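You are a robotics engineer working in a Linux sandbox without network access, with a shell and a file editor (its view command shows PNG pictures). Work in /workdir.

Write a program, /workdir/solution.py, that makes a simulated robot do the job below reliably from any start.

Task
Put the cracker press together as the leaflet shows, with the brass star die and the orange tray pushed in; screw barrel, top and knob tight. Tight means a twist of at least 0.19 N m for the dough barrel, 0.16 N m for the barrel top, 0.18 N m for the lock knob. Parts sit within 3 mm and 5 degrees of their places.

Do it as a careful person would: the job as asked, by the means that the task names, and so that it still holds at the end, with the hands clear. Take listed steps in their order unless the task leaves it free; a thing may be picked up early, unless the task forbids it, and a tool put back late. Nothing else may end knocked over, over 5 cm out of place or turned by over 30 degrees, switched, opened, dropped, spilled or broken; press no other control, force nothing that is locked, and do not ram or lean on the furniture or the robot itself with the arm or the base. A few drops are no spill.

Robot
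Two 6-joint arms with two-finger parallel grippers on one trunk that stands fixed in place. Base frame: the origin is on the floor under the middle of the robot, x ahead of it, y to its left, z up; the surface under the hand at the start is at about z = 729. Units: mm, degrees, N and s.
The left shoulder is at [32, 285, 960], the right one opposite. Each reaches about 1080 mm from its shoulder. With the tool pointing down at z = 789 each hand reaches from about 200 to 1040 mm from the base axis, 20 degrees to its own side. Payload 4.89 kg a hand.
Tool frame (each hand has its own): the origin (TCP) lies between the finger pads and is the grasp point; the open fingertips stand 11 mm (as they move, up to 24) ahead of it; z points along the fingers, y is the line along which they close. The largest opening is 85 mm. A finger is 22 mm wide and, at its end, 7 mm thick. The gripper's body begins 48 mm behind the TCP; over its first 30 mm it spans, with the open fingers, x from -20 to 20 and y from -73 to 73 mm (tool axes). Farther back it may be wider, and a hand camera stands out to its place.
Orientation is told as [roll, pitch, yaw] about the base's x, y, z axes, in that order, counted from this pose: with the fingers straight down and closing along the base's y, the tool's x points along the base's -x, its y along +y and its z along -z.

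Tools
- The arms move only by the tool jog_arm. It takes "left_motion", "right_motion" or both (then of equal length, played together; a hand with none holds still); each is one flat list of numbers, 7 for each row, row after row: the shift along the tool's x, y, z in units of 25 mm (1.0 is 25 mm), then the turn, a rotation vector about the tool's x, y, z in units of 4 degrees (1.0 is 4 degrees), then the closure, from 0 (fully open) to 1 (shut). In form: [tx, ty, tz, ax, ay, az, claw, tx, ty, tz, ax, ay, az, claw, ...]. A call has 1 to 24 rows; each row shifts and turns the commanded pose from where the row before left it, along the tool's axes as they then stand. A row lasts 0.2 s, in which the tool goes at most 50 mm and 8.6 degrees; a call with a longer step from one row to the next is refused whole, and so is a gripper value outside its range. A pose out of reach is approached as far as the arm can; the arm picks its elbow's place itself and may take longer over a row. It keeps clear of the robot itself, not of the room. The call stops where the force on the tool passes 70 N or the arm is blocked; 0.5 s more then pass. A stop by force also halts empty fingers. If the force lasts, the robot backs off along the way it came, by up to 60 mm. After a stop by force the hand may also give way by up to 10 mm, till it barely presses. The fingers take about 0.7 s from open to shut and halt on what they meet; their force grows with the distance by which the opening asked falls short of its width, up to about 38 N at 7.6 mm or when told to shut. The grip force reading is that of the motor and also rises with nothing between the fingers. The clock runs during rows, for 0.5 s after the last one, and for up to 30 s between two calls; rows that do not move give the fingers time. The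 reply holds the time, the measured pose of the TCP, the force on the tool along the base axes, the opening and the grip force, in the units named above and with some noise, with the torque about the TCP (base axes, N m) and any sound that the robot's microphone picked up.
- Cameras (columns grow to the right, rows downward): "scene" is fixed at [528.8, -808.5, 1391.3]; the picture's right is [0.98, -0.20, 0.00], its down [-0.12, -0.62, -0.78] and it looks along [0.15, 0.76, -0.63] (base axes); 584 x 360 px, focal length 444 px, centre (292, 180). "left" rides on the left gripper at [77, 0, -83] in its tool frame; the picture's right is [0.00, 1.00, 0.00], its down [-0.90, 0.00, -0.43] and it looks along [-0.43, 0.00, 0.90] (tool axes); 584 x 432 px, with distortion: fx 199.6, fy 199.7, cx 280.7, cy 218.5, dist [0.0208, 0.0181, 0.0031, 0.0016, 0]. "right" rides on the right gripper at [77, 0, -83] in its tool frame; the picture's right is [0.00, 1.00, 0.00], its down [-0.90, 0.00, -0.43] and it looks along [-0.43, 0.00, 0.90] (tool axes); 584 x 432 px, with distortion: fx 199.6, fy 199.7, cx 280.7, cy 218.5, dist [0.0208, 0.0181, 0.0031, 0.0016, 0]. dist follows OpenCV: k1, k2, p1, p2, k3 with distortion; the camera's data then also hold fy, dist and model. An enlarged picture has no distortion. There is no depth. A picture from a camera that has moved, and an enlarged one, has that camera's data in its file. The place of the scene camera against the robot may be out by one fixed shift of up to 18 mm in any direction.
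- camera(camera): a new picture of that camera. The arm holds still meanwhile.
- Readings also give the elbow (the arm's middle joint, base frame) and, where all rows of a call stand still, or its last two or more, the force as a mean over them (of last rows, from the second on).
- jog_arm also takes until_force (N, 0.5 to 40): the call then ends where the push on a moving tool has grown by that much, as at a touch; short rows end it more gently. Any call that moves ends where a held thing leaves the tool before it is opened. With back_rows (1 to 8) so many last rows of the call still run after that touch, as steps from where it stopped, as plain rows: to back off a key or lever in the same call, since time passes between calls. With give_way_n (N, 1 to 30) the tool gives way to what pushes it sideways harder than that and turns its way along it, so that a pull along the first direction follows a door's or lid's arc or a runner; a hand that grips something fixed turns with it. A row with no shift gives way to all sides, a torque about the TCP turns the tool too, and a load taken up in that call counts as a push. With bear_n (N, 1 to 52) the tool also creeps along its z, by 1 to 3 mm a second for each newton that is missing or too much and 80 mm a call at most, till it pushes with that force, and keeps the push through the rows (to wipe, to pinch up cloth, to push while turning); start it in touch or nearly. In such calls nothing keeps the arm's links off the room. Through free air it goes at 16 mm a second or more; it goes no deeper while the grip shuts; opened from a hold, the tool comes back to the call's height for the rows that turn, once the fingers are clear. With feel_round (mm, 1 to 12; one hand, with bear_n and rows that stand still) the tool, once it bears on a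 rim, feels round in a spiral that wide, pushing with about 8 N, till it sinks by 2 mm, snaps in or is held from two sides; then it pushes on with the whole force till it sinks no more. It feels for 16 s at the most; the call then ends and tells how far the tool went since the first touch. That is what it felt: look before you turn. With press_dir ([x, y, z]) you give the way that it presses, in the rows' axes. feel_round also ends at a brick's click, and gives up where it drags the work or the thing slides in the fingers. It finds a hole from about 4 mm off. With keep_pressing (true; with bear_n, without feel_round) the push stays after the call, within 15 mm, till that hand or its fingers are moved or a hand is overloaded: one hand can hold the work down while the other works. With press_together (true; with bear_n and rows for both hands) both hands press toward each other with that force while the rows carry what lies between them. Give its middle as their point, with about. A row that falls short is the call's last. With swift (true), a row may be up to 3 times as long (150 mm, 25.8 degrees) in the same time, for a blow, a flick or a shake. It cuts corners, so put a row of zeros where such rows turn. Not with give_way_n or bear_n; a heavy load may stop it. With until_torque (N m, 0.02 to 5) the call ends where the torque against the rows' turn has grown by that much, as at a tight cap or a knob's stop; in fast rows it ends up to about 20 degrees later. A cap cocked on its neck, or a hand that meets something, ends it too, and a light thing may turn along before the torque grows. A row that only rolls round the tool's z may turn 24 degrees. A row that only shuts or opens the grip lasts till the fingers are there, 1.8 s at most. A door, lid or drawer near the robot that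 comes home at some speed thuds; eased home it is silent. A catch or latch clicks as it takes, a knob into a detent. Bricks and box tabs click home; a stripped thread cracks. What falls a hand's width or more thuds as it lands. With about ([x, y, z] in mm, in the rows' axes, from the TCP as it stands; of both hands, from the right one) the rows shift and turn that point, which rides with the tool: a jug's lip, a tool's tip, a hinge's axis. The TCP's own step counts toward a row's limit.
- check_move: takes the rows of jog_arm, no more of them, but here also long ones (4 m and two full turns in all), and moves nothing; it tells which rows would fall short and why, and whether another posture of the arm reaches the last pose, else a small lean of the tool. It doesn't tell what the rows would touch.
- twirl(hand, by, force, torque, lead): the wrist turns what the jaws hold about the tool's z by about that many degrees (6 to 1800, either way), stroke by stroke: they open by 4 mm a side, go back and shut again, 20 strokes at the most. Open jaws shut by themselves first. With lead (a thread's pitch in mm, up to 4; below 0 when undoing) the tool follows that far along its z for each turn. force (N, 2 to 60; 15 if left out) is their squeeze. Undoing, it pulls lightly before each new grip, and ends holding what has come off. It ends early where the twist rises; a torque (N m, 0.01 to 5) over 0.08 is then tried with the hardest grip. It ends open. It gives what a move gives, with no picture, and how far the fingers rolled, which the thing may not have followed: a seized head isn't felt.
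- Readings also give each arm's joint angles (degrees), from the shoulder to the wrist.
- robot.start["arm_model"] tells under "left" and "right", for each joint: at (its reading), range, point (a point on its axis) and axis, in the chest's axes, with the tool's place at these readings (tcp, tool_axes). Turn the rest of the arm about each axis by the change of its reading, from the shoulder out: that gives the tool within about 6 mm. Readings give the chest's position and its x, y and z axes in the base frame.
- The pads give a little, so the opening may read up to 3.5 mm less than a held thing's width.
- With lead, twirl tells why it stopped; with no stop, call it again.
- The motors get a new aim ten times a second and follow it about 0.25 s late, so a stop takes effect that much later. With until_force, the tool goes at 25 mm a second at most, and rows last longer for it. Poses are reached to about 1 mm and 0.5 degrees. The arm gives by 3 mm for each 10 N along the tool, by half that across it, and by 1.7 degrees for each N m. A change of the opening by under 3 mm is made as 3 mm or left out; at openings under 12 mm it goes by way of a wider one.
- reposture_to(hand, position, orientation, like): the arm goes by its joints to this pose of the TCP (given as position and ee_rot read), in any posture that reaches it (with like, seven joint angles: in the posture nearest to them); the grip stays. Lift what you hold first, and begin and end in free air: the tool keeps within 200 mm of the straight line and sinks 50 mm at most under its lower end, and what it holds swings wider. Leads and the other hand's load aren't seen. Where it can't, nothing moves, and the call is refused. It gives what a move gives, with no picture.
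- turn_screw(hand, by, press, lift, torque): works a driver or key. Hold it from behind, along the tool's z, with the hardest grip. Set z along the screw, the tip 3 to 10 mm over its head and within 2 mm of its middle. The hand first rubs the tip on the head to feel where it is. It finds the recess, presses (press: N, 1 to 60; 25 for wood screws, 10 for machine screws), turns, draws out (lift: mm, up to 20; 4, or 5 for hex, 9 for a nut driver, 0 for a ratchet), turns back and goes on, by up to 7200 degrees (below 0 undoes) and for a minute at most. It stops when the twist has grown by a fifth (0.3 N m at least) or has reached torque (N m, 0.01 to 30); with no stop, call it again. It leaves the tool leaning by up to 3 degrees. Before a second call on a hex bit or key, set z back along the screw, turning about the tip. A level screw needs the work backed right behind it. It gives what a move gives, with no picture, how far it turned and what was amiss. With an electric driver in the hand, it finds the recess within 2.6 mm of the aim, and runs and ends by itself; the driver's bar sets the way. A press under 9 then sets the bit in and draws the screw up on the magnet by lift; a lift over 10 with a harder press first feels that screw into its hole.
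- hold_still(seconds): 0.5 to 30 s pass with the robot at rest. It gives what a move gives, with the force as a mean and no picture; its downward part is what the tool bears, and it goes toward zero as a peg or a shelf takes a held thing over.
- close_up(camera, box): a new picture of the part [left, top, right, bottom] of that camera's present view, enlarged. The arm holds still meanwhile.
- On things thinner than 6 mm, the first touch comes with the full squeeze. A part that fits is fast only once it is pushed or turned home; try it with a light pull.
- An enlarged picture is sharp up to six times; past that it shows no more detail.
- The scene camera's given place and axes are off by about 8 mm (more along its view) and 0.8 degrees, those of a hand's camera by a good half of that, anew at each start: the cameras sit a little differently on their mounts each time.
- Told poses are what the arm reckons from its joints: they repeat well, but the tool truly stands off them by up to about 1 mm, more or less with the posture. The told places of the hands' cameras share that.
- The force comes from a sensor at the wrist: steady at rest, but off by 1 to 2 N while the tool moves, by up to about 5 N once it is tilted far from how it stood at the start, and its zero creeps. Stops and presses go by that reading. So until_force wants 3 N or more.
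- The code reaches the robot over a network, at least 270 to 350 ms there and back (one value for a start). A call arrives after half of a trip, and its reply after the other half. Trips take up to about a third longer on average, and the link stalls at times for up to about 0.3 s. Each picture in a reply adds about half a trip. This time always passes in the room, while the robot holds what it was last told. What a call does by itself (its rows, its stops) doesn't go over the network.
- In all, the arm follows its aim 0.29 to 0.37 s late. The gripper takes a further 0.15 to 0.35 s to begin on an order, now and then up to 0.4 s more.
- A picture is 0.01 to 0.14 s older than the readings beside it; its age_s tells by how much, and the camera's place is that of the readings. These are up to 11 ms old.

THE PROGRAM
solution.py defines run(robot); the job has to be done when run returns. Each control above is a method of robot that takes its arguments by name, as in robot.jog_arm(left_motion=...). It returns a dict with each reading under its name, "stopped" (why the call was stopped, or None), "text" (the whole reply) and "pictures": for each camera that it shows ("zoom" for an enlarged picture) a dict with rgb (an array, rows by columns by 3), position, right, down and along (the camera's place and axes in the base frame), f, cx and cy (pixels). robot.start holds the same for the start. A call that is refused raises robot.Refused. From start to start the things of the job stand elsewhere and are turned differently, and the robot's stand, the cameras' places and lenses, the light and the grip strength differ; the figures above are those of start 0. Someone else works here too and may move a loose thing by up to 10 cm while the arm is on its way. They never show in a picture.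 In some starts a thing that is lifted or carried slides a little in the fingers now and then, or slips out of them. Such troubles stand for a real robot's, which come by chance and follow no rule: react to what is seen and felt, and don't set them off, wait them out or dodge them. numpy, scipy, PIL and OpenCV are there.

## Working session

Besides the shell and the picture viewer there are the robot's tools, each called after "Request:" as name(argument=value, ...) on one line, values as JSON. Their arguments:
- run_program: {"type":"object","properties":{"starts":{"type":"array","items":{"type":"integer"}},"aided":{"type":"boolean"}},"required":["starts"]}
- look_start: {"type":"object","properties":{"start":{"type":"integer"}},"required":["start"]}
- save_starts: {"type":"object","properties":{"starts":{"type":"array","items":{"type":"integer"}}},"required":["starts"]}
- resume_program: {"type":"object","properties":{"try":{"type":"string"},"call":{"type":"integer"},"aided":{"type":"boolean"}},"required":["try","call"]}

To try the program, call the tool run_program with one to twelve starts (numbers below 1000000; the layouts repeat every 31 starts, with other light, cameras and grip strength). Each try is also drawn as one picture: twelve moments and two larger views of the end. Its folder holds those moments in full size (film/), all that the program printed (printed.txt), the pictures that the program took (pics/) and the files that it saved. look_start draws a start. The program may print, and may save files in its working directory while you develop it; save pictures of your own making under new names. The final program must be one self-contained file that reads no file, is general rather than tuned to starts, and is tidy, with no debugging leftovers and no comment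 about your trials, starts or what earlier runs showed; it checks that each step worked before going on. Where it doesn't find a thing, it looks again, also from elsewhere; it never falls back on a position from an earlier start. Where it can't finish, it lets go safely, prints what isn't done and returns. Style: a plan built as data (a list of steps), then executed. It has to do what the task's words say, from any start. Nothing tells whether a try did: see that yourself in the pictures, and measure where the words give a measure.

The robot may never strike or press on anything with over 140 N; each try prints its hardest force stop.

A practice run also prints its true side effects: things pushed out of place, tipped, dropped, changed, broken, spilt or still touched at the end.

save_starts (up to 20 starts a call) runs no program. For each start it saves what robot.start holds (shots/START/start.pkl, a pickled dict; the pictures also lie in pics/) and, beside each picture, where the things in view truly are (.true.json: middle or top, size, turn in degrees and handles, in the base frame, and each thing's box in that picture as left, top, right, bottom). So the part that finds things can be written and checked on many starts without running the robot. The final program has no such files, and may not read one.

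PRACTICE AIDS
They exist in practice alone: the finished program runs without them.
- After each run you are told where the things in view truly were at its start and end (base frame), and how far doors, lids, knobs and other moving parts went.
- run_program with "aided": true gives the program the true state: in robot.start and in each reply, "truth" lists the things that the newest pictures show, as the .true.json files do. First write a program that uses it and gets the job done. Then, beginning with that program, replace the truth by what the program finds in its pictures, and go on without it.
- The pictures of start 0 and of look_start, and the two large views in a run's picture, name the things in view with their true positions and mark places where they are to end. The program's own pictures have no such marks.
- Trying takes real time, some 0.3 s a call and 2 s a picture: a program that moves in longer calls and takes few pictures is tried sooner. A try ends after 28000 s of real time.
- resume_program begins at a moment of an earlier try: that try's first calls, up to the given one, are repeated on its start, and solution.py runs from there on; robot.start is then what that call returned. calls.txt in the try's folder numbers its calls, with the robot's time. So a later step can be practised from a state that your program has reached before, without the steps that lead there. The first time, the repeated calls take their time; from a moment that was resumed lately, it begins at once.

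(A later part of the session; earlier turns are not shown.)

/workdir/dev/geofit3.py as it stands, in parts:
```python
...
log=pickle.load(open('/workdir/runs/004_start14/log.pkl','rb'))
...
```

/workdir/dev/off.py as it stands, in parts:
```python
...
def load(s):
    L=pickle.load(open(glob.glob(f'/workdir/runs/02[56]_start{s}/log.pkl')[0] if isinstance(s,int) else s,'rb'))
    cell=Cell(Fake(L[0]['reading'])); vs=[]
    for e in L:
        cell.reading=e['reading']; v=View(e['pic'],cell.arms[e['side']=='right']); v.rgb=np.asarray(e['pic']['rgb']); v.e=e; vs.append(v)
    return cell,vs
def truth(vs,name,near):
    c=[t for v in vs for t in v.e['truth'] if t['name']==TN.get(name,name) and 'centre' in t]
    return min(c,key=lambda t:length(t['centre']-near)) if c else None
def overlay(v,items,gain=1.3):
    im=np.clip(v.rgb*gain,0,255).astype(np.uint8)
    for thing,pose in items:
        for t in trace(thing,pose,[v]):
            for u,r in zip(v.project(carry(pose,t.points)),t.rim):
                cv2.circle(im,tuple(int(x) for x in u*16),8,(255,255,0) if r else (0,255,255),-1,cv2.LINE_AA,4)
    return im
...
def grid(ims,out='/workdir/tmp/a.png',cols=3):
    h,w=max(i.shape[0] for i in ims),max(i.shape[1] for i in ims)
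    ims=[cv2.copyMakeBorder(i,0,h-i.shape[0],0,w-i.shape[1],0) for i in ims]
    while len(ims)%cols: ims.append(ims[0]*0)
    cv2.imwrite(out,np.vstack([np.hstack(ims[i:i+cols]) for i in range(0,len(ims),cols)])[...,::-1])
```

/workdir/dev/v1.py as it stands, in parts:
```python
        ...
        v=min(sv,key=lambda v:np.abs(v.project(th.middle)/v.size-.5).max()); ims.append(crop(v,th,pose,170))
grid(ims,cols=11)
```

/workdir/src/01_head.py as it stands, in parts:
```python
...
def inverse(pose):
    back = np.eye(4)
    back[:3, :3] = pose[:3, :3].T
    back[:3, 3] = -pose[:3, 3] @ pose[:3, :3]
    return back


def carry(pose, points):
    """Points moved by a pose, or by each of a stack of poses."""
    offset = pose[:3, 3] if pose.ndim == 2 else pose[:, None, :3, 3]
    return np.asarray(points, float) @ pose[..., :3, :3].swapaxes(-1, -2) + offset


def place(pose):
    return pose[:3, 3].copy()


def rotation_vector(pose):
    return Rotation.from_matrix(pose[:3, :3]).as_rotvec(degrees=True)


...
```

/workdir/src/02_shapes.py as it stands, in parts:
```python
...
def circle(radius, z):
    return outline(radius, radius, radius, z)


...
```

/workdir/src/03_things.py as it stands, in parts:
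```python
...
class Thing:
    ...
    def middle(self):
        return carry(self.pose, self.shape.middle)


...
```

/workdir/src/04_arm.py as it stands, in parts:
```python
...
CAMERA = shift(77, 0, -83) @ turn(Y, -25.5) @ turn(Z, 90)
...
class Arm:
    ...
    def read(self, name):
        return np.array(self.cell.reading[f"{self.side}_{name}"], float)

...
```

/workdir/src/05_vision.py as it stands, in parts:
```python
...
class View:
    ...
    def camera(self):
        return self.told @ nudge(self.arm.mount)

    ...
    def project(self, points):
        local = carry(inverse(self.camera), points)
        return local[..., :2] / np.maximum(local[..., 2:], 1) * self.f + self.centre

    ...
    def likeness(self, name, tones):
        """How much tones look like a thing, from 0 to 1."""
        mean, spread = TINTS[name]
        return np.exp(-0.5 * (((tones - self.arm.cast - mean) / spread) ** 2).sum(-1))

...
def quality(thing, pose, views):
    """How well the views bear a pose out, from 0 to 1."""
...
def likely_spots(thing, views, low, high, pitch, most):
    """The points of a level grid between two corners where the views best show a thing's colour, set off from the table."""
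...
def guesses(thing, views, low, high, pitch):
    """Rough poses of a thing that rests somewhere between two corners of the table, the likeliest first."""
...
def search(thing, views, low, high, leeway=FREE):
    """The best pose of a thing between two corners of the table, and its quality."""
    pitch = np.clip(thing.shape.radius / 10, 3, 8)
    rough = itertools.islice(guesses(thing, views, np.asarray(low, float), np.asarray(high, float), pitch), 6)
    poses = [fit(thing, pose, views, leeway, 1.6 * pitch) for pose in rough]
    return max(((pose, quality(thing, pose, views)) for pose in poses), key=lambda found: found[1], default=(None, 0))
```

```bash
cd /workdir && (sed 's#grid(ims,cols=11)#grid(ims,"tmp/a.png",11)#' dev/v1.py > tmp/va.py; sed 's#grid(ims,cols=11)#grid(ims,"tmp/b.png",11)#' dev/v1.py > tmp/vb.py; python tmp/va.py 93 94 95 96 97 98 99 100 > tmp/a.txt & python tmp/vb.py 101 102 103 104 105 106 107 108 > tmp/b.txt; wait); cat tmp/a.txt tmp/b.txt | grep stand; for n in tray top 'star die' handle knob 'left board' 'right board' leaflet barrel plunger 'ribbon die'; do echo $n; cat tmp/a.txt tmp/b.txt | grep "  $n" | sed 's/.* q //; s/ [0-9.]*s$//; s/  */ /g; s/tilt //' | tr '\n' '|'; echo; done
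```

```text
93 stand q0 0.69 [-0.5  -0.33  0.09] -0.4 [0.88 0.89 0.83 0.82 0.88 0.89 0.87 0.88 0.83 0.87] [-1.59 -1.25  5.32 -0.06  0.11  0.52] [-0.5  -3.29  8.88 -0.22 -0.18 -0.13] 2.6 0.9
94 stand q0 0.55 [ 0.01  0.8  -0.4 ] -0.2 [0.85 0.79 0.81 0.79 0.78 0.86 0.83 0.81 0.79 0.87] [-0.91  0.09 -2.55 -0.23 -0.36 -0.56] [ 4.67 -4.95 -4.58 -0.2   0.23  0.1 ] 2.7 1.0
95 stand q0 0.65 [-0.54  0.01  2.18] -0.5 [0.82 0.64 0.78 0.76 0.82 0.8  0.83 0.78 0.78 0.84] [ 1.52 -0.48 -1.61  0.29  0.6   0.21] [ 1.37 -1.99 -5.33  0.08  0.03  0.02] 2.6 1.0
96 stand q0 0.76 [-0.01 -0.79 -0.13] 0.2 [0.76 0.72 0.76 0.87 0.8  0.83 0.84 0.76 0.81 0.8 ] [-2.42  1.13  8.25  0.12  0.07  0.26] [ 0.27 -1.3   6.24 -0.17 -0.2   0.18] 2.3 0.9
97 stand q0 0.65 [0.51 0.42 0.5 ] 0.6 [0.78 0.87 0.74 0.75 0.78 0.82 0.82 0.55 0.68 0.83] [-0.07 -2.8   2.43 -0.29  0.3  -0.08] [-1.09  4.38 -2.51 -0.28  0.18 -0.28] 2.5 0.9
98 stand q0 0.55 [0.01 0.22 0.92] -0.4 [0.88 0.89 0.81 0.87 0.87 0.83 0.81 0.83 0.66 0.87] [-1.21  3.82  5.35  0.02  0.18 -0.08] [  4.06   2.4  -11.75  -0.31  -0.07  -0.11] 2.5 0.9
99 stand q0 0.74 [-0.61  0.21  1.85] 0.6 [0.8  0.69 0.79 0.72 0.66 0.82 0.86 0.79 0.7  0.86] [ 0.01 -2.81 -8.59 -0.16  0.27 -0.01] [ 1.12 -1.31 -2.4  -0.07  0.11 -0.12] 2.6 0.9
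100 stand q0 0.67 [ 0.84  0.55 -1.  ] 0.2 [0.88 0.81 0.77 0.5  0.79 0.84 0.83 0.84 0.78 0.9 ] [  3.76   0.06 -10.83  -0.03  -0.37   0.29] [-2.45 -4.65 -0.84  0.03  0.36  0.39] 2.6 0.9
101 stand q0 0.62 [0.02 0.05 0.46] 0.5 [0.89 0.85 0.87 0.87 0.89 0.86 0.86 0.81 0.87 0.88] [-2.2  -3.61  3.26  0.24  0.32 -0.26] [  6.02   1.34 -12.1   -0.18   0.31   0.04] 2.6 0.9
102 stand q0 0.61 [-0.17 -0.54  0.23] -0.3 [0.87 0.75 0.81 0.83 0.89 0.88 0.87 0.84 0.79 0.89] [-5.5  -0.81 -2.71 -0.05 -0.    0.17] [ -2.81  -3.98 -15.84  -0.27   0.03  -0.1 ] 2.6 0.9
103 stand q0 0.57 [-0.83 -0.76  1.15] -0.2 [0.79 0.79 0.8  0.86 0.71 0.82 0.8  0.77 0.77 0.83] [-0.44  4.04 -7.49 -0.24  0.23  0.26] [-2.1  -3.57 -3.02  0.16 -0.57 -0.09] 2.5 0.9
104 stand q0 0.60 [ 0.57 -0.16  0.51] 0.1 [0.85 0.82 0.81 0.65 0.82 0.87 0.83 0.81 0.82 0.85] [ -3.1   -1.73 -10.22   0.5    0.29   0.01] [-0.86  6.01 -8.06 -0.1  -0.19 -0.65] 2.5 0.9
105 stand q0 0.69 [ 0.8  -0.56  0.95] 0.1 [0.86 0.85 0.82 0.84 0.85 0.91 0.87 0.84 0.78 0.87] [-0.32  3.46  0.96  0.37  0.01 -0.22] [ 3.31 -0.57  7.01 -0.03 -0.77 -0.48] 2.5 0.9
106 stand q0 0.61 [ 0.05 -0.07  0.95] 0.3 [0.81 0.79 0.79 0.85 0.87 0.86 0.79 0.83 0.79 0.87] [-5.1   1.05 -3.72 -0.04  0.31 -0.09] [ 6.93 -0.21 -3.58 -0.31  0.22 -0.54] 2.5 0.9
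107 stand q0 0.57 [ 0.23  0.26 -0.03] 0.4 [0.85 0.86 0.87 0.89 0.87 0.88 0.84 0.82 0.86 0.88] [-3.38 -0.15 -4.   -0.23  0.5  -0.32] [ 2.01 -2.73 -3.68  0.1   0.11 -0.66] 2.5 0.9
108 stand q0 0.62 [-1.03 -0.56  0.41] -0.2 [0.67 0.74 0.61 0.53 0.74 0.87 0.82 0.79 0.71 0.82] [-1.41  0.52  3.6  -0.16  0.64  0.21] [-2.32 -2.9  -5.23  0.13  0.31  0.04] 2.7 0.9
tray
0.72 [ 1.45 0.4 -1.16] 6/0|0.72 [ 1.14 2.33 -1.81] 5/0|0.70 [-0.3 0.01 2.2 ] 4/0|0.71 [ 1.9 0.73 -1.28] 3/0|0.68 [ 0.88 2.69 -0.66] 3/0|0.68 [0.96 0.13 0.82] 13/9|0.65 [ 2.05 1.1 -0.68] 11/8|0.66 [ 1.2 1.47 -0.27] 4/0|0.77 [-0.06 2.33 -1.35] 5/0|0.73 [ 1.76 1.28 -0.77] 6/0|0.68 [ 1.18 1.65 -1.13] 3/0|0.66 [ 1.31 3.03 -0.88] 5/0|0.70 [ 2.04 3.3 -1.45] 5/0|0.70 [1.39 1.68 0.06] 5/0|0.69 [ 0.75 -0.3 0.48] 4/0|0.67 [ 0.4 0.18 -0.05] 5/0|
top
0.80 [-0.93 -0.01 0.19] 1/0|0.79 [-0.73 0.29 0.25] 0/0|0.79 [-0.37 -0.88 2.19] 3/0|0.78 [-0.29 -1.41 -0.14] 4/0|0.81 [0.69 0.52 0.66] 2/0|0.81 [0.02 0.07 0.18] 1/0|0.77 [-0.58 -0.18 1.31] 18/17|0.78 [ 0.17 0.51 -1.33] 2/0|0.80 [-0.36 -0.35 1.1 ] 12/11|0.82 [ 0.26 -1.06 -0.22] 1/0|0.79 [-1.45 0.05 1.22] 1/0|0.79 [ 0.46 -0.4 0.74] 1/0|0.81 [-0.24 -0.15 2.07] 13/13|0.79 [ 0.35 -0.85 0.13] 1/0|0.77 [-0.27 0.02 -0.53] 1/0|0.82 [-0.22 0.14 -0.91] 17/15|
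star die
0.84 [-0.64 0.36 0.56] 4/0|0.76 [-0.13 1.09 -1.6 ] 9/0|0.82 [-1.13 -0.3 1.89] 4/0|0.85 [-0.27 -0.17 0.22] 2/0|0.82 [-0.73 1.02 -0.17] 4/0|0.82 [-0.05 0.69 0.17] 3/0|0.80 [-1.39 0.14 0.98] 22/22|0.81 [ 0.23 1.1 -0.1 ] 16/15|0.81 [ 0.28 0.7 -0.6 ] 25/23|0.85 [ 0.03 0.01 -0.45] 4/0|0.82 [-0.2 -0.26 1.1 ] 5/0|0.83 [ 0.81 0.35 -0.16] 5/0|0.82 [0.92 0.22 0.87] 5/0|0.79 [-0.38 0.25 0.63] 4/0|0.82 [0.26 0.7 0.06] 3/0|0.81 [-0.8 0.74 1.06] 3/0|
handle
0.83 [-0.74 0.23 2.6 ] 13/12|0.87 [-0.45 0.01 -0.38] 8/6|0.80 [-1.75 -0.35 3.06] 3/0|0.84 [-0.34 -0.24 1.57] 1/0|0.85 [0.42 0.68 0.36] 0/0|0.88 [-0.04 0.19 0.73] 6/7|0.89 [-0.65 -0.45 3.71] 1/0|0.90 [ 0.82 0.09 -1.46] 1/0|0.88 [-0.35 0.03 0.85] 0/0|0.84 [ 0.35 -0.72 -0.22] 3/0|0.81 [-0.73 -0.2 2.15] 4/0|0.78 [ 0.1 -0.08 0.66] 4/0|0.84 [ 0.22 -1.05 1.27] 1/0|0.78 [-1.42 -0.39 2.85] 17/0|0.82 [ 0.69 0.27 -1.2 ] 4/0|0.72 [-0.99 -0.16 2.63] 3/0|
knob
0.81 [-0.65 0.13 0.42] 15/0|0.79 [ 1.5 -0.97 -4.31] 36/0|0.75 [-1.18 0.15 0.7 ] 135/41|0.79 [ 0.18 -1.2 -1.32] 24/0|0.82 [ 0.86 0.32 -0.53] 2/0|0.79 [-1. 0.52 -0.21] 5/0|0.85 [-0.21 -2.37 0.41] 34/0|0.78 [-0.19 -0.39 -1.25] 11/0|0.84 [-1.25 -0.1 1.5 ] 1/0|0.79 [ 0.08 -0.95 -0.74] 0/0|0.82 [-1.62 -0.41 1.59] 6/0|0.78 [-0.39 0.18 1.08] 46/44|0.77 [ 0.87 -0.19 1.34] 52/46|0.73 [-0.75 -0.85 -0.7 ] 4/0|0.83 [ 0.05 -0.18 -0.98] 8/0|0.71 [-0.91 0.19 -0.14] 12/0|
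left board
0.84 [ 0.13 0.88 -0.32] 0/0|0.85 [-0.48 1.07 -0.21] 0/0|0.84 [-0.48 0.91 1.92] 0/0|0.85 [-0.01 0.73 -0.79] 0/0|0.83 [-0.58 0.82 0.48] 0/0|0.84 [-0.65 0.7 0.55] 0/0|0.80 [-1.49 0.32 1.09] 0/0|0.83 [-0.32 1.89 -0.93] 0/0|0.88 [-1.16 0.24 -0.05] 0/0|0.85 [ 0.13 0.59 -0.48] 0/0|0.76 [-0.64 -0.03 1.03] 0/0|0.81 [-0.45 0.22 0.74] 0/0|0.86 [-0.46 -0.37 1.07] 0/0|0.79 [-0.69 0.71 1.26] 0/0|0.84 [ 0.12 0.61 -0.25] 0/0|0.78 [-0.71 0.28 0.01] 0/0|
right board
0.86 [-0.5 -0.18 -0.04] 0/0|0.81 [-0.51 -0.22 -0.59] 0/0|0.86 [-1.33 -0.01 1.62] 0/0|0.83 [-0.54 -1.54 -0.31] 0/0|0.82 [ 1. 0.39 -0.19] 0/0|0.80 [-0.6 0.35 0.72] 0/0|0.85 [-1.32 -0.81 1.88] 0/0|0.78 [ 0.35 -0.22 -1.24] 0/0|0.84 [-0.25 -0.21 0.14] 0/0|0.79 [ 0.98 -0.47 -1.02] 0/0|0.80 [-1.27 -0.23 0.7 ] 0/0|0.78 [ 0.91 -0.59 0.3 ] 0/0|0.83 [ 1.04 -1.07 0.71] 0/0|0.77 [-0.21 -0.37 0.11] 0/0|0.80 [-0.49 -0.64 -0.58] 0/0|0.75 [-0.75 -0.65 0.48] 0/0|
leaflet
0.86 [-23.41 0.34 0.7 ] 60/0|0.91 [-23.05 -2.54 -0.51] 60/0|0.91 [-24.13 2.9 2.05] 60/0|0.89 [-22.11 1.86 -0.24] 60/0|0.92 [-23.14 0.4 0.84] 60/0|0.92 [-24.16 1.54 1.56] 60/0|0.92 [-23.7 0.52 2.79] 60/0|0.93 [-22.85 2.02 0.42] 60/0|0.95 [-22.52 -6.06 1.3 ] 60/0|0.92 [-22.51 -0.67 0.3 ] 60/0|0.91 [-22.32 5.24 0.78] 60/0|0.91 [-21.95 -4.31 0.88] 60/0|0.93 [-22.71 -4.13 1.69] 60/0|0.89 [-22.8 -1.87 0.66] 60/0|0.91 [-23.18 1.31 1.25] 60/0|0.89 [-23.62 -1.26 0.9 ] 61/0|
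barrel
0.76 [-0.4 -0.17 -0.14] 95/94|0.69 [-1.11 0.01 -1.09] 101/100|0.78 [-2.43 -0.09 2.25] 94/94|0.78 [-0.91 -1.08 0.73] 88/89|0.82 [0.72 0.55 0.55] 88/88|0.76 [-0.66 0.14 1.71] 88/88|0.79 [-1.62 0.48 1.93] 95/94|0.47 [-25.46 0.08 1.59] 97/94|0.42 [132.08 113.93 27.72] 175/88|0.77 [ 0.77 -0.71 -0.11] 90/90|0.80 [-0.76 -0.47 0.58] 95/94|0.73 [ 0.57 -0.42 0.76] 95/95|0.46 [ 1.97 3.39 -4.31] 86/95|0.76 [ 0.09 -0.56 0.23] 98/98|0.74 [ 0.73 0.26 -0.86] 91/90|0.73 [ 0.15 -0.74 -1.47] 95/94|
plunger
0.83 [-0.88 0.59 1.44] 0/0|0.82 [-0.7 0.86 -0.36] 0/0|0.78 [-0.81 -0.38 2.6 ] 75/75|0.85 [ 0.06 -0.07 0.77] 0/0|0.79 [-1.77 0.83 1.53] 0/0|0.86 [-0.42 -0.13 0.84] 0/0|0.83 [-1.9 0.18 1.87] 1/0|0.84 [0.09 1.07 0.92] 0/0|0.63 [-0.05 -0.56 -0.1 ] 97/97|0.84 [-0.14 0.34 -0.12] 0/0|0.85 [-0.81 0.3 1.76] 0/0|0.80 [ 0.95 0.83 -0.68] 97/97|0.82 [-0.18 0.08 2.15] 1/0|0.68 [ 1.92 1.7 -1.49] 97/97|0.83 [-0.5 0.1 1.04] 0/0|0.82 [-0.55 -0.24 1.17] 1/0|
ribbon die
0.81 [-0.62 0.63 0.72] 3/0|0.77 [-0.99 0.39 -0.96] 3/0|0.79 [-1.11 -0.02 2.34] 4/0|0.82 [ 0.55 0.28 -0.69] 6/0|0.80 [-0.41 1.38 -0.7 ] 6/0|0.82 [-0.22 0.1 0.16] 2/0|0.78 [-1.09 -0.83 1.33] 2/0|0.81 [ 0.36 1.51 -0.59] 5/0|0.84 [-0.99 0.3 0.24] 2/0|0.83 [ 0.11 0.1 -1. ] 4/0|0.79 [-0.3 0.31 1.55] 3/0|0.78 [ 0.1 0.51 -0.47] 4/0|0.82 [0.04 0.01 1.86] 2/0|0.76 [0.03 0.22 0.54] 4/0|0.82 [0.61 0.08 0.34] 4/0|0.77 [-0.7 0.21 0.86] 2/0|
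```

```bash
cd /workdir && cat >> dev/off.py <<'EOF'
def prep(s,upto=None):
    cell,vs=load(s); sv=vs[:8]+vs[13:21]; cv=vs[8:13]+vs[21:]
    f=f'/workdir/tmp/prep{s}.pkl'
    if os.path.exists(f):
        D=pickle.load(open(f,'rb'))
        for a,m,c in zip(cell.arms,D['m'],D['c']): a.mount,a.cast=m,c
        for n,p in D['p'].items():
            if n==upto: break
            cell.things[n].pose=p
        cell.table=D['p']['stand'][2,3]
        return cell,sv,cv
    st=cell.things['stand']
    pose,q=search(st,sv,(520,-480),(1080,600),LEVEL)
    pose=fit(st,pose,vs,LEVEL,10,True); pose=fit(st,pose,vs,LEVEL,3,True); st.pose=pose; cell.table=pose[2,3]
    for arm in cell.arms:
        g=np.vstack([v.tones[::8,::8].reshape(-1,3) for v in vs if v.arm is arm]); g=g[vs[0].likeness('table',g+vs[0].arm.cast)>0.2]
        arm.cast=(np.median(g,0)-TINTS['table'][0])*(0,1,1)
    for n,th in cell.things.items():
        if n=='stand': continue
        lo,hi=[520,-480],[1080,600]
        if n=='left board': lo[1]=st.middle[1]
        if n=='right board': hi[1]=st.middle[1]
        if n=='leaflet': lo,hi=(980,st.middle[1]-150),(1150,st.middle[1]+150)
        th.pose,q=search(th,sv,lo,hi,LEVEL if 'board' in n else FREE)
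    pickle.dump(dict(m=[a.mount for a in cell.arms],c=[a.cast for a in cell.arms],p={n:t.pose for n,t in cell.things.items()}),open(f,'wb'))
    return prep(s,upto)
EOF
cat > dev/v2.py <<'EOF'
exec(open('/workdir/dev/off.py').read())
ims=[]
for s in (100,101,105):
    cell,sv,cv=prep(s,'barrel'); th=cell.things['barrel']; T=truth(sv,'barrel',np.zeros(3)); print(T)
    sp,vo=likely_spots(th,sv,np.r_[520,-480,cell.table+32],(1080,600),5.7,900)
    print(len(sp),np.sort(np.linalg.norm(sp-T['centre'],axis=1))[:60:6])
    for p in itertools.islice(guesses(th,sv,np.array([520.,-480]),np.array([1080.,600]),5.7),10):
        f=fit(th,p,sv,FREE,9); print(carry(p,th.shape.middle)-T['centre'],p[:3,2],carry(f,th.shape.middle)-T['centre'],quality(th,f,sv))
    c=np.array(T['centre'])
    for v in sorted(sv,key=lambda v:np.abs(v.project(c)/v.size-.5).max())[:3]:
        im=v.rgb.copy()
        for u in v.project(sp): cv2.circle(im,tuple(int(x) for x in u),1,(255,255,0),-1)
        ims.append(im)
for s,k in ((100,3),(97,7),(108,3)):
    cell,sv,cv=prep(s); st=cell.things['stand']; ims.append(overlay(cv[k],[(st,st.pose)]))
grid(ims)
EOF
python dev/v2.py
```

```text
{'name': 'dough barrel', 'centre': [733.0, -148.0, 751.0], 'size': [56.0, 56.0, 100.0], 'yaw': 85.0, 'tilt': 94, 'foot_top_z': [709.0, 794.0]}
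900 [48.04 51.54 54.15 55.63 57.36 59.51 61.   62.17 63.33 65.17]
[-22.29   1.32   3.48] [ 0.99  0.07 -0.07] [-25.39   0.14   1.63] 0.4683321140267152
[346.61 -26.3    3.48] [ 0.18 -0.98 -0.07] [353.61 -25.94   4.26] 0.3284728899998853
[29.42  2.87  3.48] [-1.   -0.04 -0.07] [28.99  1.22 -0.59] 0.36464165119625014
[329.51 -26.3    3.48] [ 0.18 -0.98 -0.07] [332.95 -28.5    0.36] 0.40495985727291617
[24.59 18.99  3.48] [-0.97 -0.22 -0.07] [25.51 15.61  1.11] 0.30988319597014685
[-22.41 -16.81   3.48] [ 0.99 -0.11 -0.07] [-24.83 -16.08  -5.22] 0.30495380971806474
[-61.69 -55.32   3.48] [-0.07 -1.   -0.07] [-58.24 -54.51  -8.71] 0.3989494058632789
[317.1 -29.9  27.5] [0. 0. 1.] [322.74 -33.3   26.94] 0.37753515440266294
[328.5 163.9  27.5] [0. 0. 1.] [326.71 164.43  33.11] 0.3464087678065141
[272.51  99.1    3.48] [ 0.18 -0.98 -0.07] [261.31  98.35   8.93] 0.4088935899646713
{'name': 'dough barrel', 'centre': [922.0, 14.0, 758.0], 'size': [56.0, 56.0, 100.0], 'yaw': 41.0, 'tilt': 88, 'foot_top_z': [729.0, 788.0]}
900 [ 38.21  49.56  60.95 108.2  112.21 113.75 116.46 118.75 120.63 123.13]
[139.5  127.3   24.96] [ 0.  0. -1.] [141.2 124.1  23.2] 0.38186015474527846
[150.9  138.7   24.96] [-0. -0. -1.] [147.85 135.62  24.  ] 0.42402908085263163
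[127.53 116.61   0.94] [-0.32  0.94 -0.07] [125.3  117.42  -3.62] 0.3461293181018936
[150.9  115.9   24.96] [ 0. -0. -1.] [151.54 120.3   24.92] 0.4064385086384203
[118.49 132.73   0.94] [ 0.36 -0.93 -0.07] [119.39 129.29  -1.47] 0.33684848812341484
[141.78 112.04   0.94] [ 0.22  0.97 -0.07] [139.19 106.35   3.  ] 0.3392145187915537
[133.8  144.4   24.96] [-0.  0. -1.] [133.92 143.69  19.24] 0.40558317169323715
[139.5  178.6   24.96] [-0. -0. -1.] [125.3  177.11  29.78] 0.376626410829512
[150.9  161.5   24.96] [-0.  0. -1.] [155.61 164.71  22.51] 0.3534096610158319
[-364.78 -153.43    0.94] [-1.   -0.04 -0.07] [-368.01 -154.14   -2.3 ] 0.2944639883719255
{'name': 'dough barrel', 'centre': [868.0, -61.0, 759.0], 'size': [56.0, 56.0, 100.0], 'yaw': -24.0, 'tilt': 95, 'foot_top_z': [727.0, 791.0]}
900 [ 3.21 10.19 14.29 18.46 22.73 28.38 34.05 39.73 44.35 47.23]
[187.8   94.    20.45] [ 0. -0. -1.] [196.04  94.15  10.08] 0.4151105952747639
[182.1  111.1   20.45] [ 0.  0. -1.] [178.56 107.52  24.13] 0.3564364888500112
[170.97  90.61  -3.57] [-0.15  0.99 -0.07] [172.1   95.83 -11.21] 0.34172302957096456
[176.4  114.09  -3.57] [ 0.   -1.   -0.07] [175.36 114.6   -9.85] 0.2915785722710232
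[-1.06  3.24 -3.57] [-0.94  0.32 -0.07] [ 1.1   2.49 -3.32] 0.4508099496830632
[184.38 340.94  -3.57] [ 0.22  0.97 -0.07] [179.71 338.39   8.54] 0.3435705017155836
[195.34 277.42  -3.57] [ 0.67 -0.74 -0.07] [190.48 269.96   4.25] 0.2938925661278218
[187.8  151.    20.45] [ 0. -0. -1.] [174.28 152.83  25.02] 0.38766482527622126
[-327.88  -21.43   -3.57] [-1.   -0.04 -0.07] [-329.55  -21.     -5.58] 0.3033234817924331
[204.9   94.    20.45] [ 0.  0. -1.] [196.26  94.77  20.65] 0.40424526260177673
```

View /workdir/tmp/a.png

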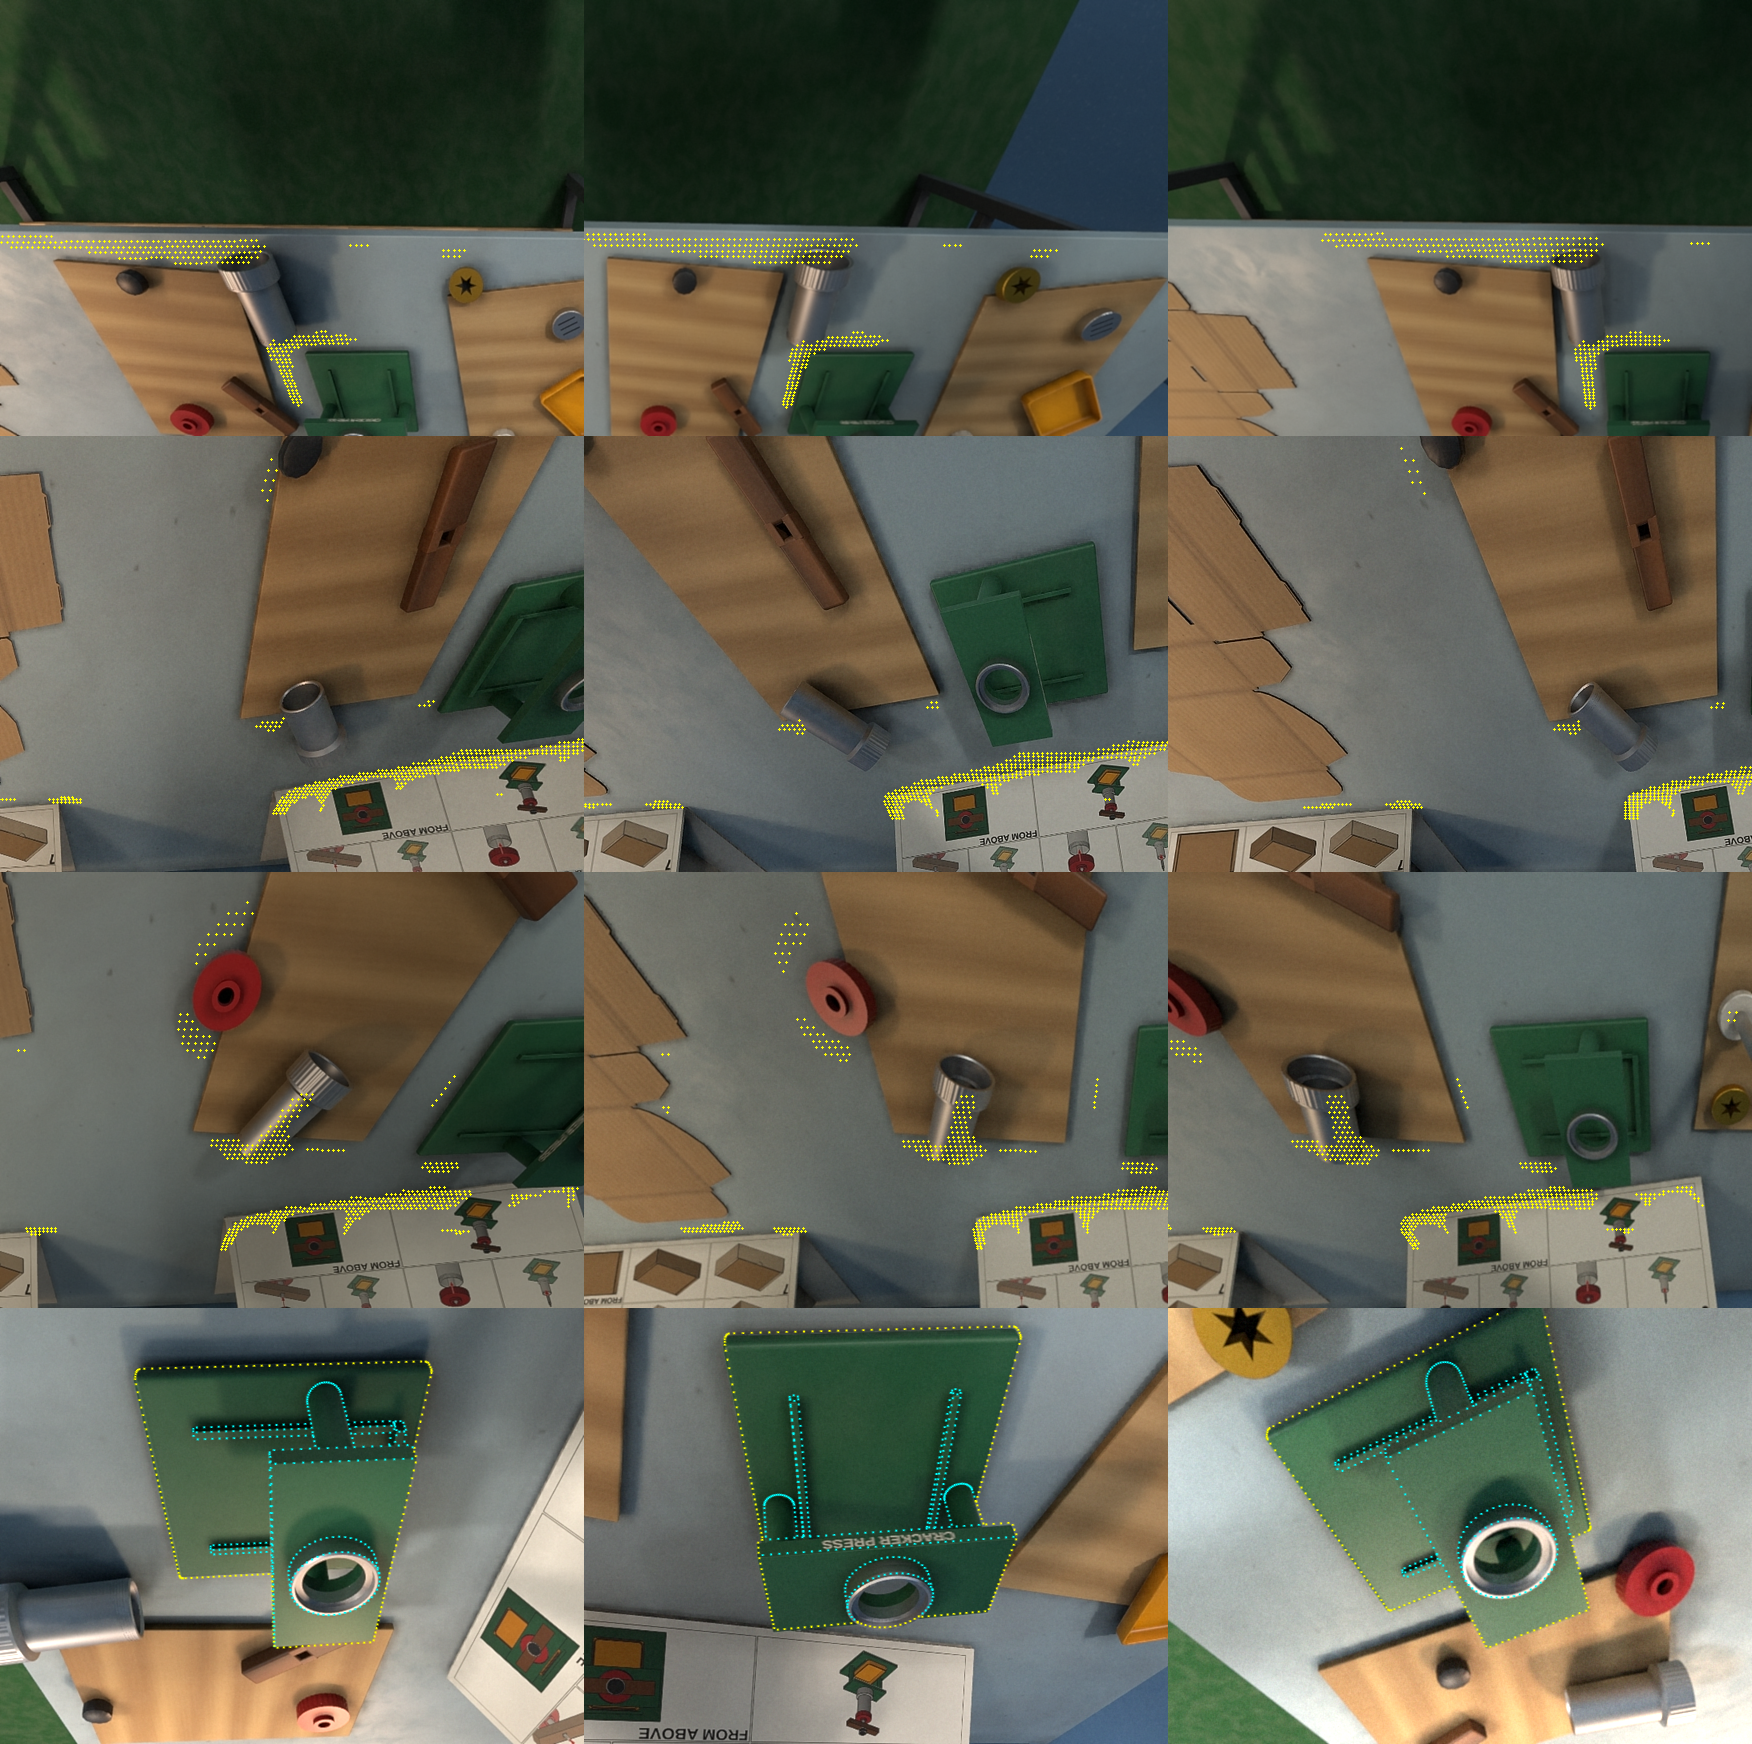

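```bash
cd /workdir && cat > dev/v3.py <<'EOF'
exec(open('/workdir/dev/off.py').read())
for s in (97,95,99,98,93):
    cell,sv,cv=prep(s); st=cell.things['stand']
    for v in cv:
        p=fit(st,st.pose,[v],(5,5,5,.01,.01,.01),4)
        cell.reading=v.e['reading']; d=inverse(v.arm.pose@CAMERA)@v.told
        print(s,v.arm.side[0],'resid cam',(place(p)-place(st.pose))@v.camera[:3,:3],'told-vs-reading',place(d),rotation_vector(d),'age',v.e['pic']['age_s'],np.round(v.arm.read('joint angles')))
EOF
python dev/v3.py
```

```text
97 l resid cam [0.45 0.27 0.31] told-vs-reading [ 0.09 -0.15 -0.91] [ 0.01 -0.06 -0.01] age 0.107 [  8.  30.   0.  88. 136.  81. 142.]
97 l resid cam [ 0.05  0.11 -0.08] told-vs-reading [ 0.2   0.28 -1.05] [-0.06 -0.02 -0.09] age 0.099 [ 25.  47.   0.  55. 110. 114.  71.]
97 l resid cam [-0.26 -0.67  0.02] told-vs-reading [ 0.38 -0.16 -0.93] [-0.05  0.04  0.04] age 0.124 [ 10.  28.   0. 100. 162.  81.  -5.]
97 l resid cam [-0.48 -0.33  0.11] told-vs-reading [ 0.65 -0.29 -1.18] [0.05 0.04 0.06] age 0.116 [  2.  50.   0.  46.  94.  64. -81.]
97 l resid cam [ 0.06  0.66 -0.12] told-vs-reading [ 0.4  -0.07 -1.02] [0.1  0.03 0.  ] age 0.108 [  17.   31.    0.   85.  137.   94. -150.]
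97 r resid cam [-0.1  -0.46 -0.15] told-vs-reading [0.21 0.46 0.9 ] [ 0.09 -0.1  -0.  ] age 0.109 [  28.   42.    0.   66.  128.   95. -143.]
97 r resid cam [-0.21  0.13  0.48] told-vs-reading [0.43 0.38 0.87] [-0.04 -0.05 -0.08] age 0.101 [ 10.  51.   0.  51. 109.  57. -76.]
97 r resid cam [-0.71  1.14  0.29] told-vs-reading [-0.43  0.6   0.53] [-0.08  0.01 -0.02] age 0.103 [ 20.  37.   0.  85. 156.  81.   1.]
97 r resid cam [0.26 0.44 1.08] told-vs-reading [0.04 0.56 0.65] [0.04 0.09 0.03] age 0.108 [ 34.  54.   0.  42. 109. 114.  90.]
97 r resid cam [ 0.33 -0.25 -0.34] told-vs-reading [-0.09  0.2   1.02] [ 0.04  0.08 -0.02] age 0.126 [ 20.  39.   0.  72. 131.  82. 150.]
95 l resid cam [ 0.05  0.04 -1.05] told-vs-reading [ 0.46  0.18 -1.21] [ 0.04 -0.03  0.02] age 0.026 [ 18.  43.   0.  66. 129.  83. 154.]
95 l resid cam [-0.88 -0.37 -0.31] told-vs-reading [ 0.31 -0.22 -1.15] [-0.02 -0.02 -0.08] age 0.026 [ 26.  49.   0.  53. 123. 102.  76.]
95 l resid cam [0.14 0.32 0.28] told-vs-reading [ 0.39 -0.08 -1.05] [-0.    0.01 -0.06] age 0.039 [ 17.  40.   0.  79. 154.  80.   4.]
95 l resid cam [ 0.59  0.26 -0.61] told-vs-reading [ 0.02 -0.21 -1.01] [-0.03  0.08 -0.08] age 0.041 [  9.  52.   0.  48. 112.  61. -77.]
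95 l resid cam [ 0.28  0.01 -0.88] told-vs-reading [ 0.01 -0.18 -1.2 ] [-0.01  0.1  -0.05] age 0.02 [  24.   44.    0.   63.  128.   92. -156.]
95 r resid cam [-0.32  0.48  0.1 ] told-vs-reading [0.21 0.49 0.76] [-0.01 -0.01  0.01] age 0.025 [  18.   38.    0.   73.  132.   93. -150.]
95 r resid cam [ 0.32 -0.07  0.81] told-vs-reading [0.13 0.59 0.56] [-0.01  0.02 -0.1 ] age 0.028 [  8.  47.   0.  53. 111.  72. -77.]
95 r resid cam [ 0.28 -0.63  0.31] told-vs-reading [-0.03  0.83  0.59] [ 0.04  0.01 -0.07] age 0.041 [ 11.  34.   0.  89. 158.  82.  -4.]
95 r resid cam [ 0.35 -0.65  0.33] told-vs-reading [-0.02  0.65  0.97] [ 0.    0.03 -0.03] age 0.052 [ 25.  52.   0.  46. 109. 113.  84.]
95 r resid cam [-0.43  0.15 -0.06] told-vs-reading [-0.2   0.25  0.45] [ 0.02  0.07 -0.03] age 0.045 [ 10.  37.   0.  76. 132.  81. 143.]
99 l resid cam [ 0.22  0.22 -1.18] told-vs-reading [ 0.12  0.06 -1.27] [ 0.04  0.04 -0.09] age 0.021 [ 21.  35.   0.  77. 132.  82. 148.]
99 l resid cam [-0.33 -0.66  0.06] told-vs-reading [ 0.6   0.22 -0.91] [ 0.07 -0.03 -0.05] age 0.043 [ 36.  55.   0.  37. 102. 114.  75.]
99 l resid cam [-0.19 -0.27  0.37] told-vs-reading [ 0.18 -0.07 -0.87] [ 0.05 -0.02 -0.09] age 0.028 [ 21.  33.   0.  89. 156.  81.   0.]
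99 l resid cam [ 0.46  0.59 -0.16] told-vs-reading [ 0.02  0.07 -1.06] [-0.04  0.04 -0.14] age 0.023 [ 17.  45.   0.  55. 111.  69. -72.]
99 l resid cam [ 0.6   0.94 -0.72] told-vs-reading [-0.29  0.11 -1.17] [-0.03  0.09 -0.15] age 0.028 [  29.   38.    0.   71.  128.   94. -145.]
99 r resid cam [-0.51  0.22 -0.24] told-vs-reading [0.12 0.8  0.78] [ 0.04  0.04 -0.08] age 0.028 [  17.   26.    0.   90.  136.   93. -151.]
99 r resid cam [-0.4  0.1  0.2] told-vs-reading [-0.19  0.62  0.8 ] [ 0.11  0.07 -0.04] age 0.026 [  2.  44.   0.  54.  95.  64. -82.]
99 r resid cam [ 0.5  -0.16  0.52] told-vs-reading [0.15 0.3  0.66] [ 0.07  0.02 -0.06] age 0.019 [  9.  23.   0. 104. 161.  80.  -6.]
99 r resid cam [ 0.96 -0.31 -0.47] told-vs-reading [-0.    0.49  0.69] [ 0.04  0.02 -0.09] age 0.041 [ 26.  41.   0.  62. 112. 114.  71.]
99 r resid cam [-0.24  0.05 -0.73] told-vs-reading [-0.13  0.5   0.51] [-0.06  0.01 -0.16] age 0.046 [ 10.  24.   0.  94. 139.  84. 158.]
98 l resid cam [ 0.22  0.12 -0.23] told-vs-reading [ 0.17  0.23 -0.79] [-0.08 -0.06  0.11] age 0.034 [ 23.  38.   0.  73. 131.  82. 146.]
98 l resid cam [-0.11 -0.    0.26] told-vs-reading [-0.11  0.06 -0.81] [-0.05 -0.05  0.08] age 0.047 [ 38.  54.   0.  42. 108. 113.  87.]
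98 l resid cam [ 0.39 -0.09  1.13] told-vs-reading [ 0.4   0.25 -0.87] [ 0.07 -0.02  0.05] age 0.017 [ 24.  36.   0.  86. 156.  81.  -2.]
98 l resid cam [-0.16 -0.11 -0.06] told-vs-reading [ 0.04  0.1  -1.15] [ 0.1  -0.09  0.06] age 0.036 [ 20.  48.   0.  51. 111.  70. -73.]
98 l resid cam [ 0.22 -0.06 -0.5 ] told-vs-reading [ 0.3  -0.14 -1.21] [-0.05 -0.06  0.11] age 0.025 [  31.   40.    0.   69.  130.   94. -147.]
98 r resid cam [0.23 0.1  0.12] told-vs-reading [-0.12  0.43  0.73] [-0.04 -0.06  0.11] age 0.044 [  15.   25.    0.   94.  139.   94. -148.]
98 r resid cam [-0.04  0.46  0.02] told-vs-reading [0.03 0.78 0.85] [-0.08 -0.   -0.  ] age 0.019 [ -1.  42.   0.  60.  98.  64. -81.]
98 r resid cam [-0.05 -0.3   0.94] told-vs-reading [0.1  0.77 0.81] [0.02 0.   0.1 ] age 0.043 [  6.  22.   0. 109. 165.  80.  -5.]
98 r resid cam [-0.1  -1.1   1.03] told-vs-reading [0.1  0.39 0.74] [ 0.12 -0.07  0.1 ] age 0.016 [ 24.  38.   0.  69. 116. 114.  73.]
98 r resid cam [ 0.03 -0.01  0.05] told-vs-reading [-0.22  0.52  0.38] [ 0.02 -0.03  0.12] age 0.042 [  6.  23.   0.  98. 140.  81. 143.]
93 l resid cam [-0.02  0.01 -0.07] told-vs-reading [ 0.25 -0.02 -0.81] [ 0.   -0.03 -0.01] age 0.025 [ 20.  43.   0.  64. 126.  83. 151.]
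93 l resid cam [ 0.1  -0.06  0.04] told-vs-reading [ 0.22  0.18 -0.71] [-0.01  0.03 -0.02] age 0.029 [ 29.  50.   0.  50. 120. 103.  73.]
93 l resid cam [-0.36 -0.09  0.74] told-vs-reading [ 0.13  0.05 -0.67] [-0.01 -0.    0.06] age 0.019 [ 20.  39.   0.  78. 152.  81.   2.]
93 l resid cam [-0.01  0.12 -0.93] told-vs-reading [ 0.14 -0.07 -1.08] [0.05 0.04 0.02] age 0.046 [ 12.  52.   0.  47. 111.  61. -78.]
93 l resid cam [ 0.27 -0.01  0.05] told-vs-reading [ 0.34  0.23 -0.79] [ 0.07 -0.   -0.03] age 0.037 [  28.   46.    0.   57.  122.   95. -142.]
93 r resid cam [-0.08  0.26 -0.23] told-vs-reading [0.13 0.32 0.57] [ 0.04 -0.05  0.  ] age 0.04 [  16.   34.    0.   79.  132.   94. -148.]
93 r resid cam [-0.03 -0.05 -0.23] told-vs-reading [0.   0.18 0.87] [ 0.03  0.05 -0.02] age 0.037 [  2.  50.   0.  44.  94.  65. -92.]
93 r resid cam [-0.04 -0.03  0.39] told-vs-reading [-0.18  0.72  0.89] [-0.02  0.02 -0.04] age 0.034 [  9.  30.   0.  94. 159.  81.  -3.]
93 r resid cam [ 0.14 -0.32  0.81] told-vs-reading [0.63 0.44 0.31] [ 0.05  0.03 -0.03] age 0.018 [ 24.  50.   0.  46. 106. 114.  72.]
93 r resid cam [-0.26  0.06 -0.27] told-vs-reading [-0.14  0.18  0.76] [ 0.05  0.03 -0.03] age 0.018 [  8.  32.   0.  82. 133.  82. 144.]
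```

```bash
cd /workdir && cat dev/geofit2.py dev/geofit3.py; python -c "
import pickle,numpy as np,cv2,glob
L=pickle.load(open('runs/004_start14/log.pkl','rb'))
S=[cv2.resize(np.clip(np.asarray(L[i]['pic']['rgb'])[40:400,100:480]*1.4,0,255).astype(np.uint8),None,fx=1.7,fy=1.7,interpolation=cv2.INTER_CUBIC) for i in (34,35,36)]
cv2.imwrite('tmp/a.png',np.hstack(S)[...,::-1])
"
```

```text
__name__='x'
exec(open('/workdir/dev/geofit.py').read())
log=pickle.load(open('/workdir/runs/004_start14/log.pkl','rb'))
cal=pickle.load(open('/workdir/tmp/cal14.pkl','rb'))
def vs(n): return [V(e) for e in log if e['name']==n]
ims=[]
def stand(p):
    return Shape([block(70,75,0,10,p['e']+.01,p['e'],centre=(0,-20)),block(p['bx'],p['bw'],p['b0'],p['b1']),lathe((p['rr'],p['b1']),(p['rr'],p['rt'])),
      *[lathe((p['pr'],10),(p['pr'],p['b0']),centre=(s*p['px'],0)) for s in(1,-1)],
      *[block(p['lw'],p['ll'],10,p['lz'],centre=(s*p['lx'],p['ly'])) for s in(1,-1)],block(p['sx'],p['sw'],10,p['sz'],centre=(0,p['sy']))])
SP=dict(e=2.5,bx=66.1,bw=32.1,b0=68.2,b1=78.1,rr=23.6,rt=89,pr=9,px=56,lw=2,ll=54.1,lz=14.1,lx=41,ly=-15,sx=43,sw=2.4,sz=19.5,sy=41.6)
par,pose=fit(stand,SP,list(SP),shift(749.4,-15,736.3)@turn(Z,165.6)@shift(0,20,0),vs('press stand'),cal,(0,1,2,5),('left','right'),ks=(5,4,4,3,3,3,2,2))
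def go(n,make,par,pose,dof):
    v=vs(n); print(n)
    par,pose=fit(make,par,[],pose,v,cal,dof,ks=(14,10,8))
    par,pose=fit(make,par,list(par),pose,v,cal,dof,ks=(14,12,10,8,6,5,4,4,3,3))
    ims.extend(draw(make(par),pose,v,cal,None))
go('dough barrel',lambda p:Shape([lathe((p['R'],0),(p['R'],p['a']),(p['r'],p['b'])),lathe((p['r'],p['b']),(p['r'],p['L']))],[circle(p['ri'],p['L'])]),dict(R=28,a=20.1,b=26,r=22,L=100,ri=19),shift(847,-308,765)@turn(Z,99)@turn(X,-90)@shift(0,0,-50),range(6))
go('barrel top',lambda p:Shape([lathe((p['R'],0),(p['R'],p['a'])),lathe((p['r'],p['a']),(p['r'],p['L']))],[circle(p['ri'],p['L'])]),dict(R=27,a=16,r=11,L=22,ri=6.5),shift(758,-322,744),range(3))
go('lock knob',lambda p:Shape([lathe((p['r'],0),(p['r'],p['a'])),lathe((p['R'],p['a']),(p['R'],p['L']))]),dict(R=14,a=4,r=9,L=17),shift(604,-156,744),range(2))
go('plunger handle',lambda p:Shape([block(p['a'],p['b'],0,p['L'],p['e']+.01,p['e'])],[level(outline(p['h'],p['h'],0),p['L'])]),dict(a=58,b=12,L=16,e=2.5,h=4.5),shift(623,-249,744)@turn(Z,-110),(0,1,2,5))
grid(ims,'/workdir/tmp/a.png'); ims=[]
go('star die',lambda p:Shape([lathe((p['R'],0),(p['R'],p['L']))]),dict(R=20,L=13),shift(750,109,744),range(3))
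go('catch tray',lambda p:Shape([block(p['a'],p['b'],0,p['L'],p['c'])],[level(outline(p['a']-p['w'],p['b']-p['w'],p['c']-p['w']),p['L'])]),dict(a=38,b=58,L=18,c=8,w=3),shift(912,297,744)@turn(Z,-103),(0,1,2,5))
go('plunger',lambda p:Shape([lathe((p['R'],0),(p['R'],p['a'])),lathe((p['r'],p['a']),(p['r'],p['b'])),block(p['s'],p['s'],p['b'],p['c']),lathe((p['t'],p['c']),(p['t'],p['L']))]),dict(R=18,a=14,r=6,b=104,s=4,c=119.1,t=2.8,L=131),shift(809,168,744)@turn(Z,-87),(0,1,2,5))
grid(ims,'/workdir/tmp/b.png')
__name__='x'
exec(open('/workdir/dev/geofit.py').read())
log=pickle.load(open('/workdir/runs/004_start14/log.pkl','rb'))
cal=pickle.load(open('/workdir/tmp/cal14.pkl','rb'))
def vs(n): return [V(e) for e in log if e['name']==n]
def stand(p):
    return Shape([block(p['A'],p['B'],p['z0'],p['z1'],2.51,2.5,centre=(0,-20)),block(p['bx'],p['bw'],p['b0'],80),lathe((p['rr'],80),(p['rr'],p['rt'])),
      *[lathe((p['pr'],p['zz']),(p['pr'],p['b0']),centre=(s*p['px'],0)) for s in(1,-1)],
      *[block(p['lw'],p['ll'],p['zz'],p['lz'],centre=(s*p['lx'],p['ly'])) for s in(1,-1)],block(p['sx'],p['sw'],p['zz'],p['sz'],centre=(0,p['sy']))])
SP=dict(A=70,B=75,z0=2,z1=12,zz=12.2,bx=66.1,bw=32.1,b0=70.2,rr=23.6,rt=91,pr=9,px=56,lw=2,ll=54.1,lz=16.1,lx=41,ly=-15,sx=43,sw=2.4,sz=21.5,sy=41.6)
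for hs in (('left',),('right',),('left','right')):
  v=[x for x in vs('press stand') if x.h in hs]
  par,pose=fit(stand,SP,list(SP),shift(749.4,-15,734.3)@turn(Z,165.6)@shift(0,20,0),v,cal,(0,1,2,5),hs,ks=(5,4,4,3,3,3,2,2,2,2,2,2)); print(place(pose))
im=draw(stand(par),pose,[v[-1],v[3]],cal,None)
grid([cv2.resize(i,None,fx=1.6,fy=1.6) for i in im],'/workdir/tmp/a.png',2)
print([(x.f,x.cx,x.cy,x.rgb.shape) for x in v[:4]])
for e in log[:3]+log[-3:]:
    p=e['pic']; print(e['R'].T@(np.array(p['position'])-e['p']),(e['R'].T@np.array([p['right'],p['down'],p['along']]).T).round(4).ravel())
```

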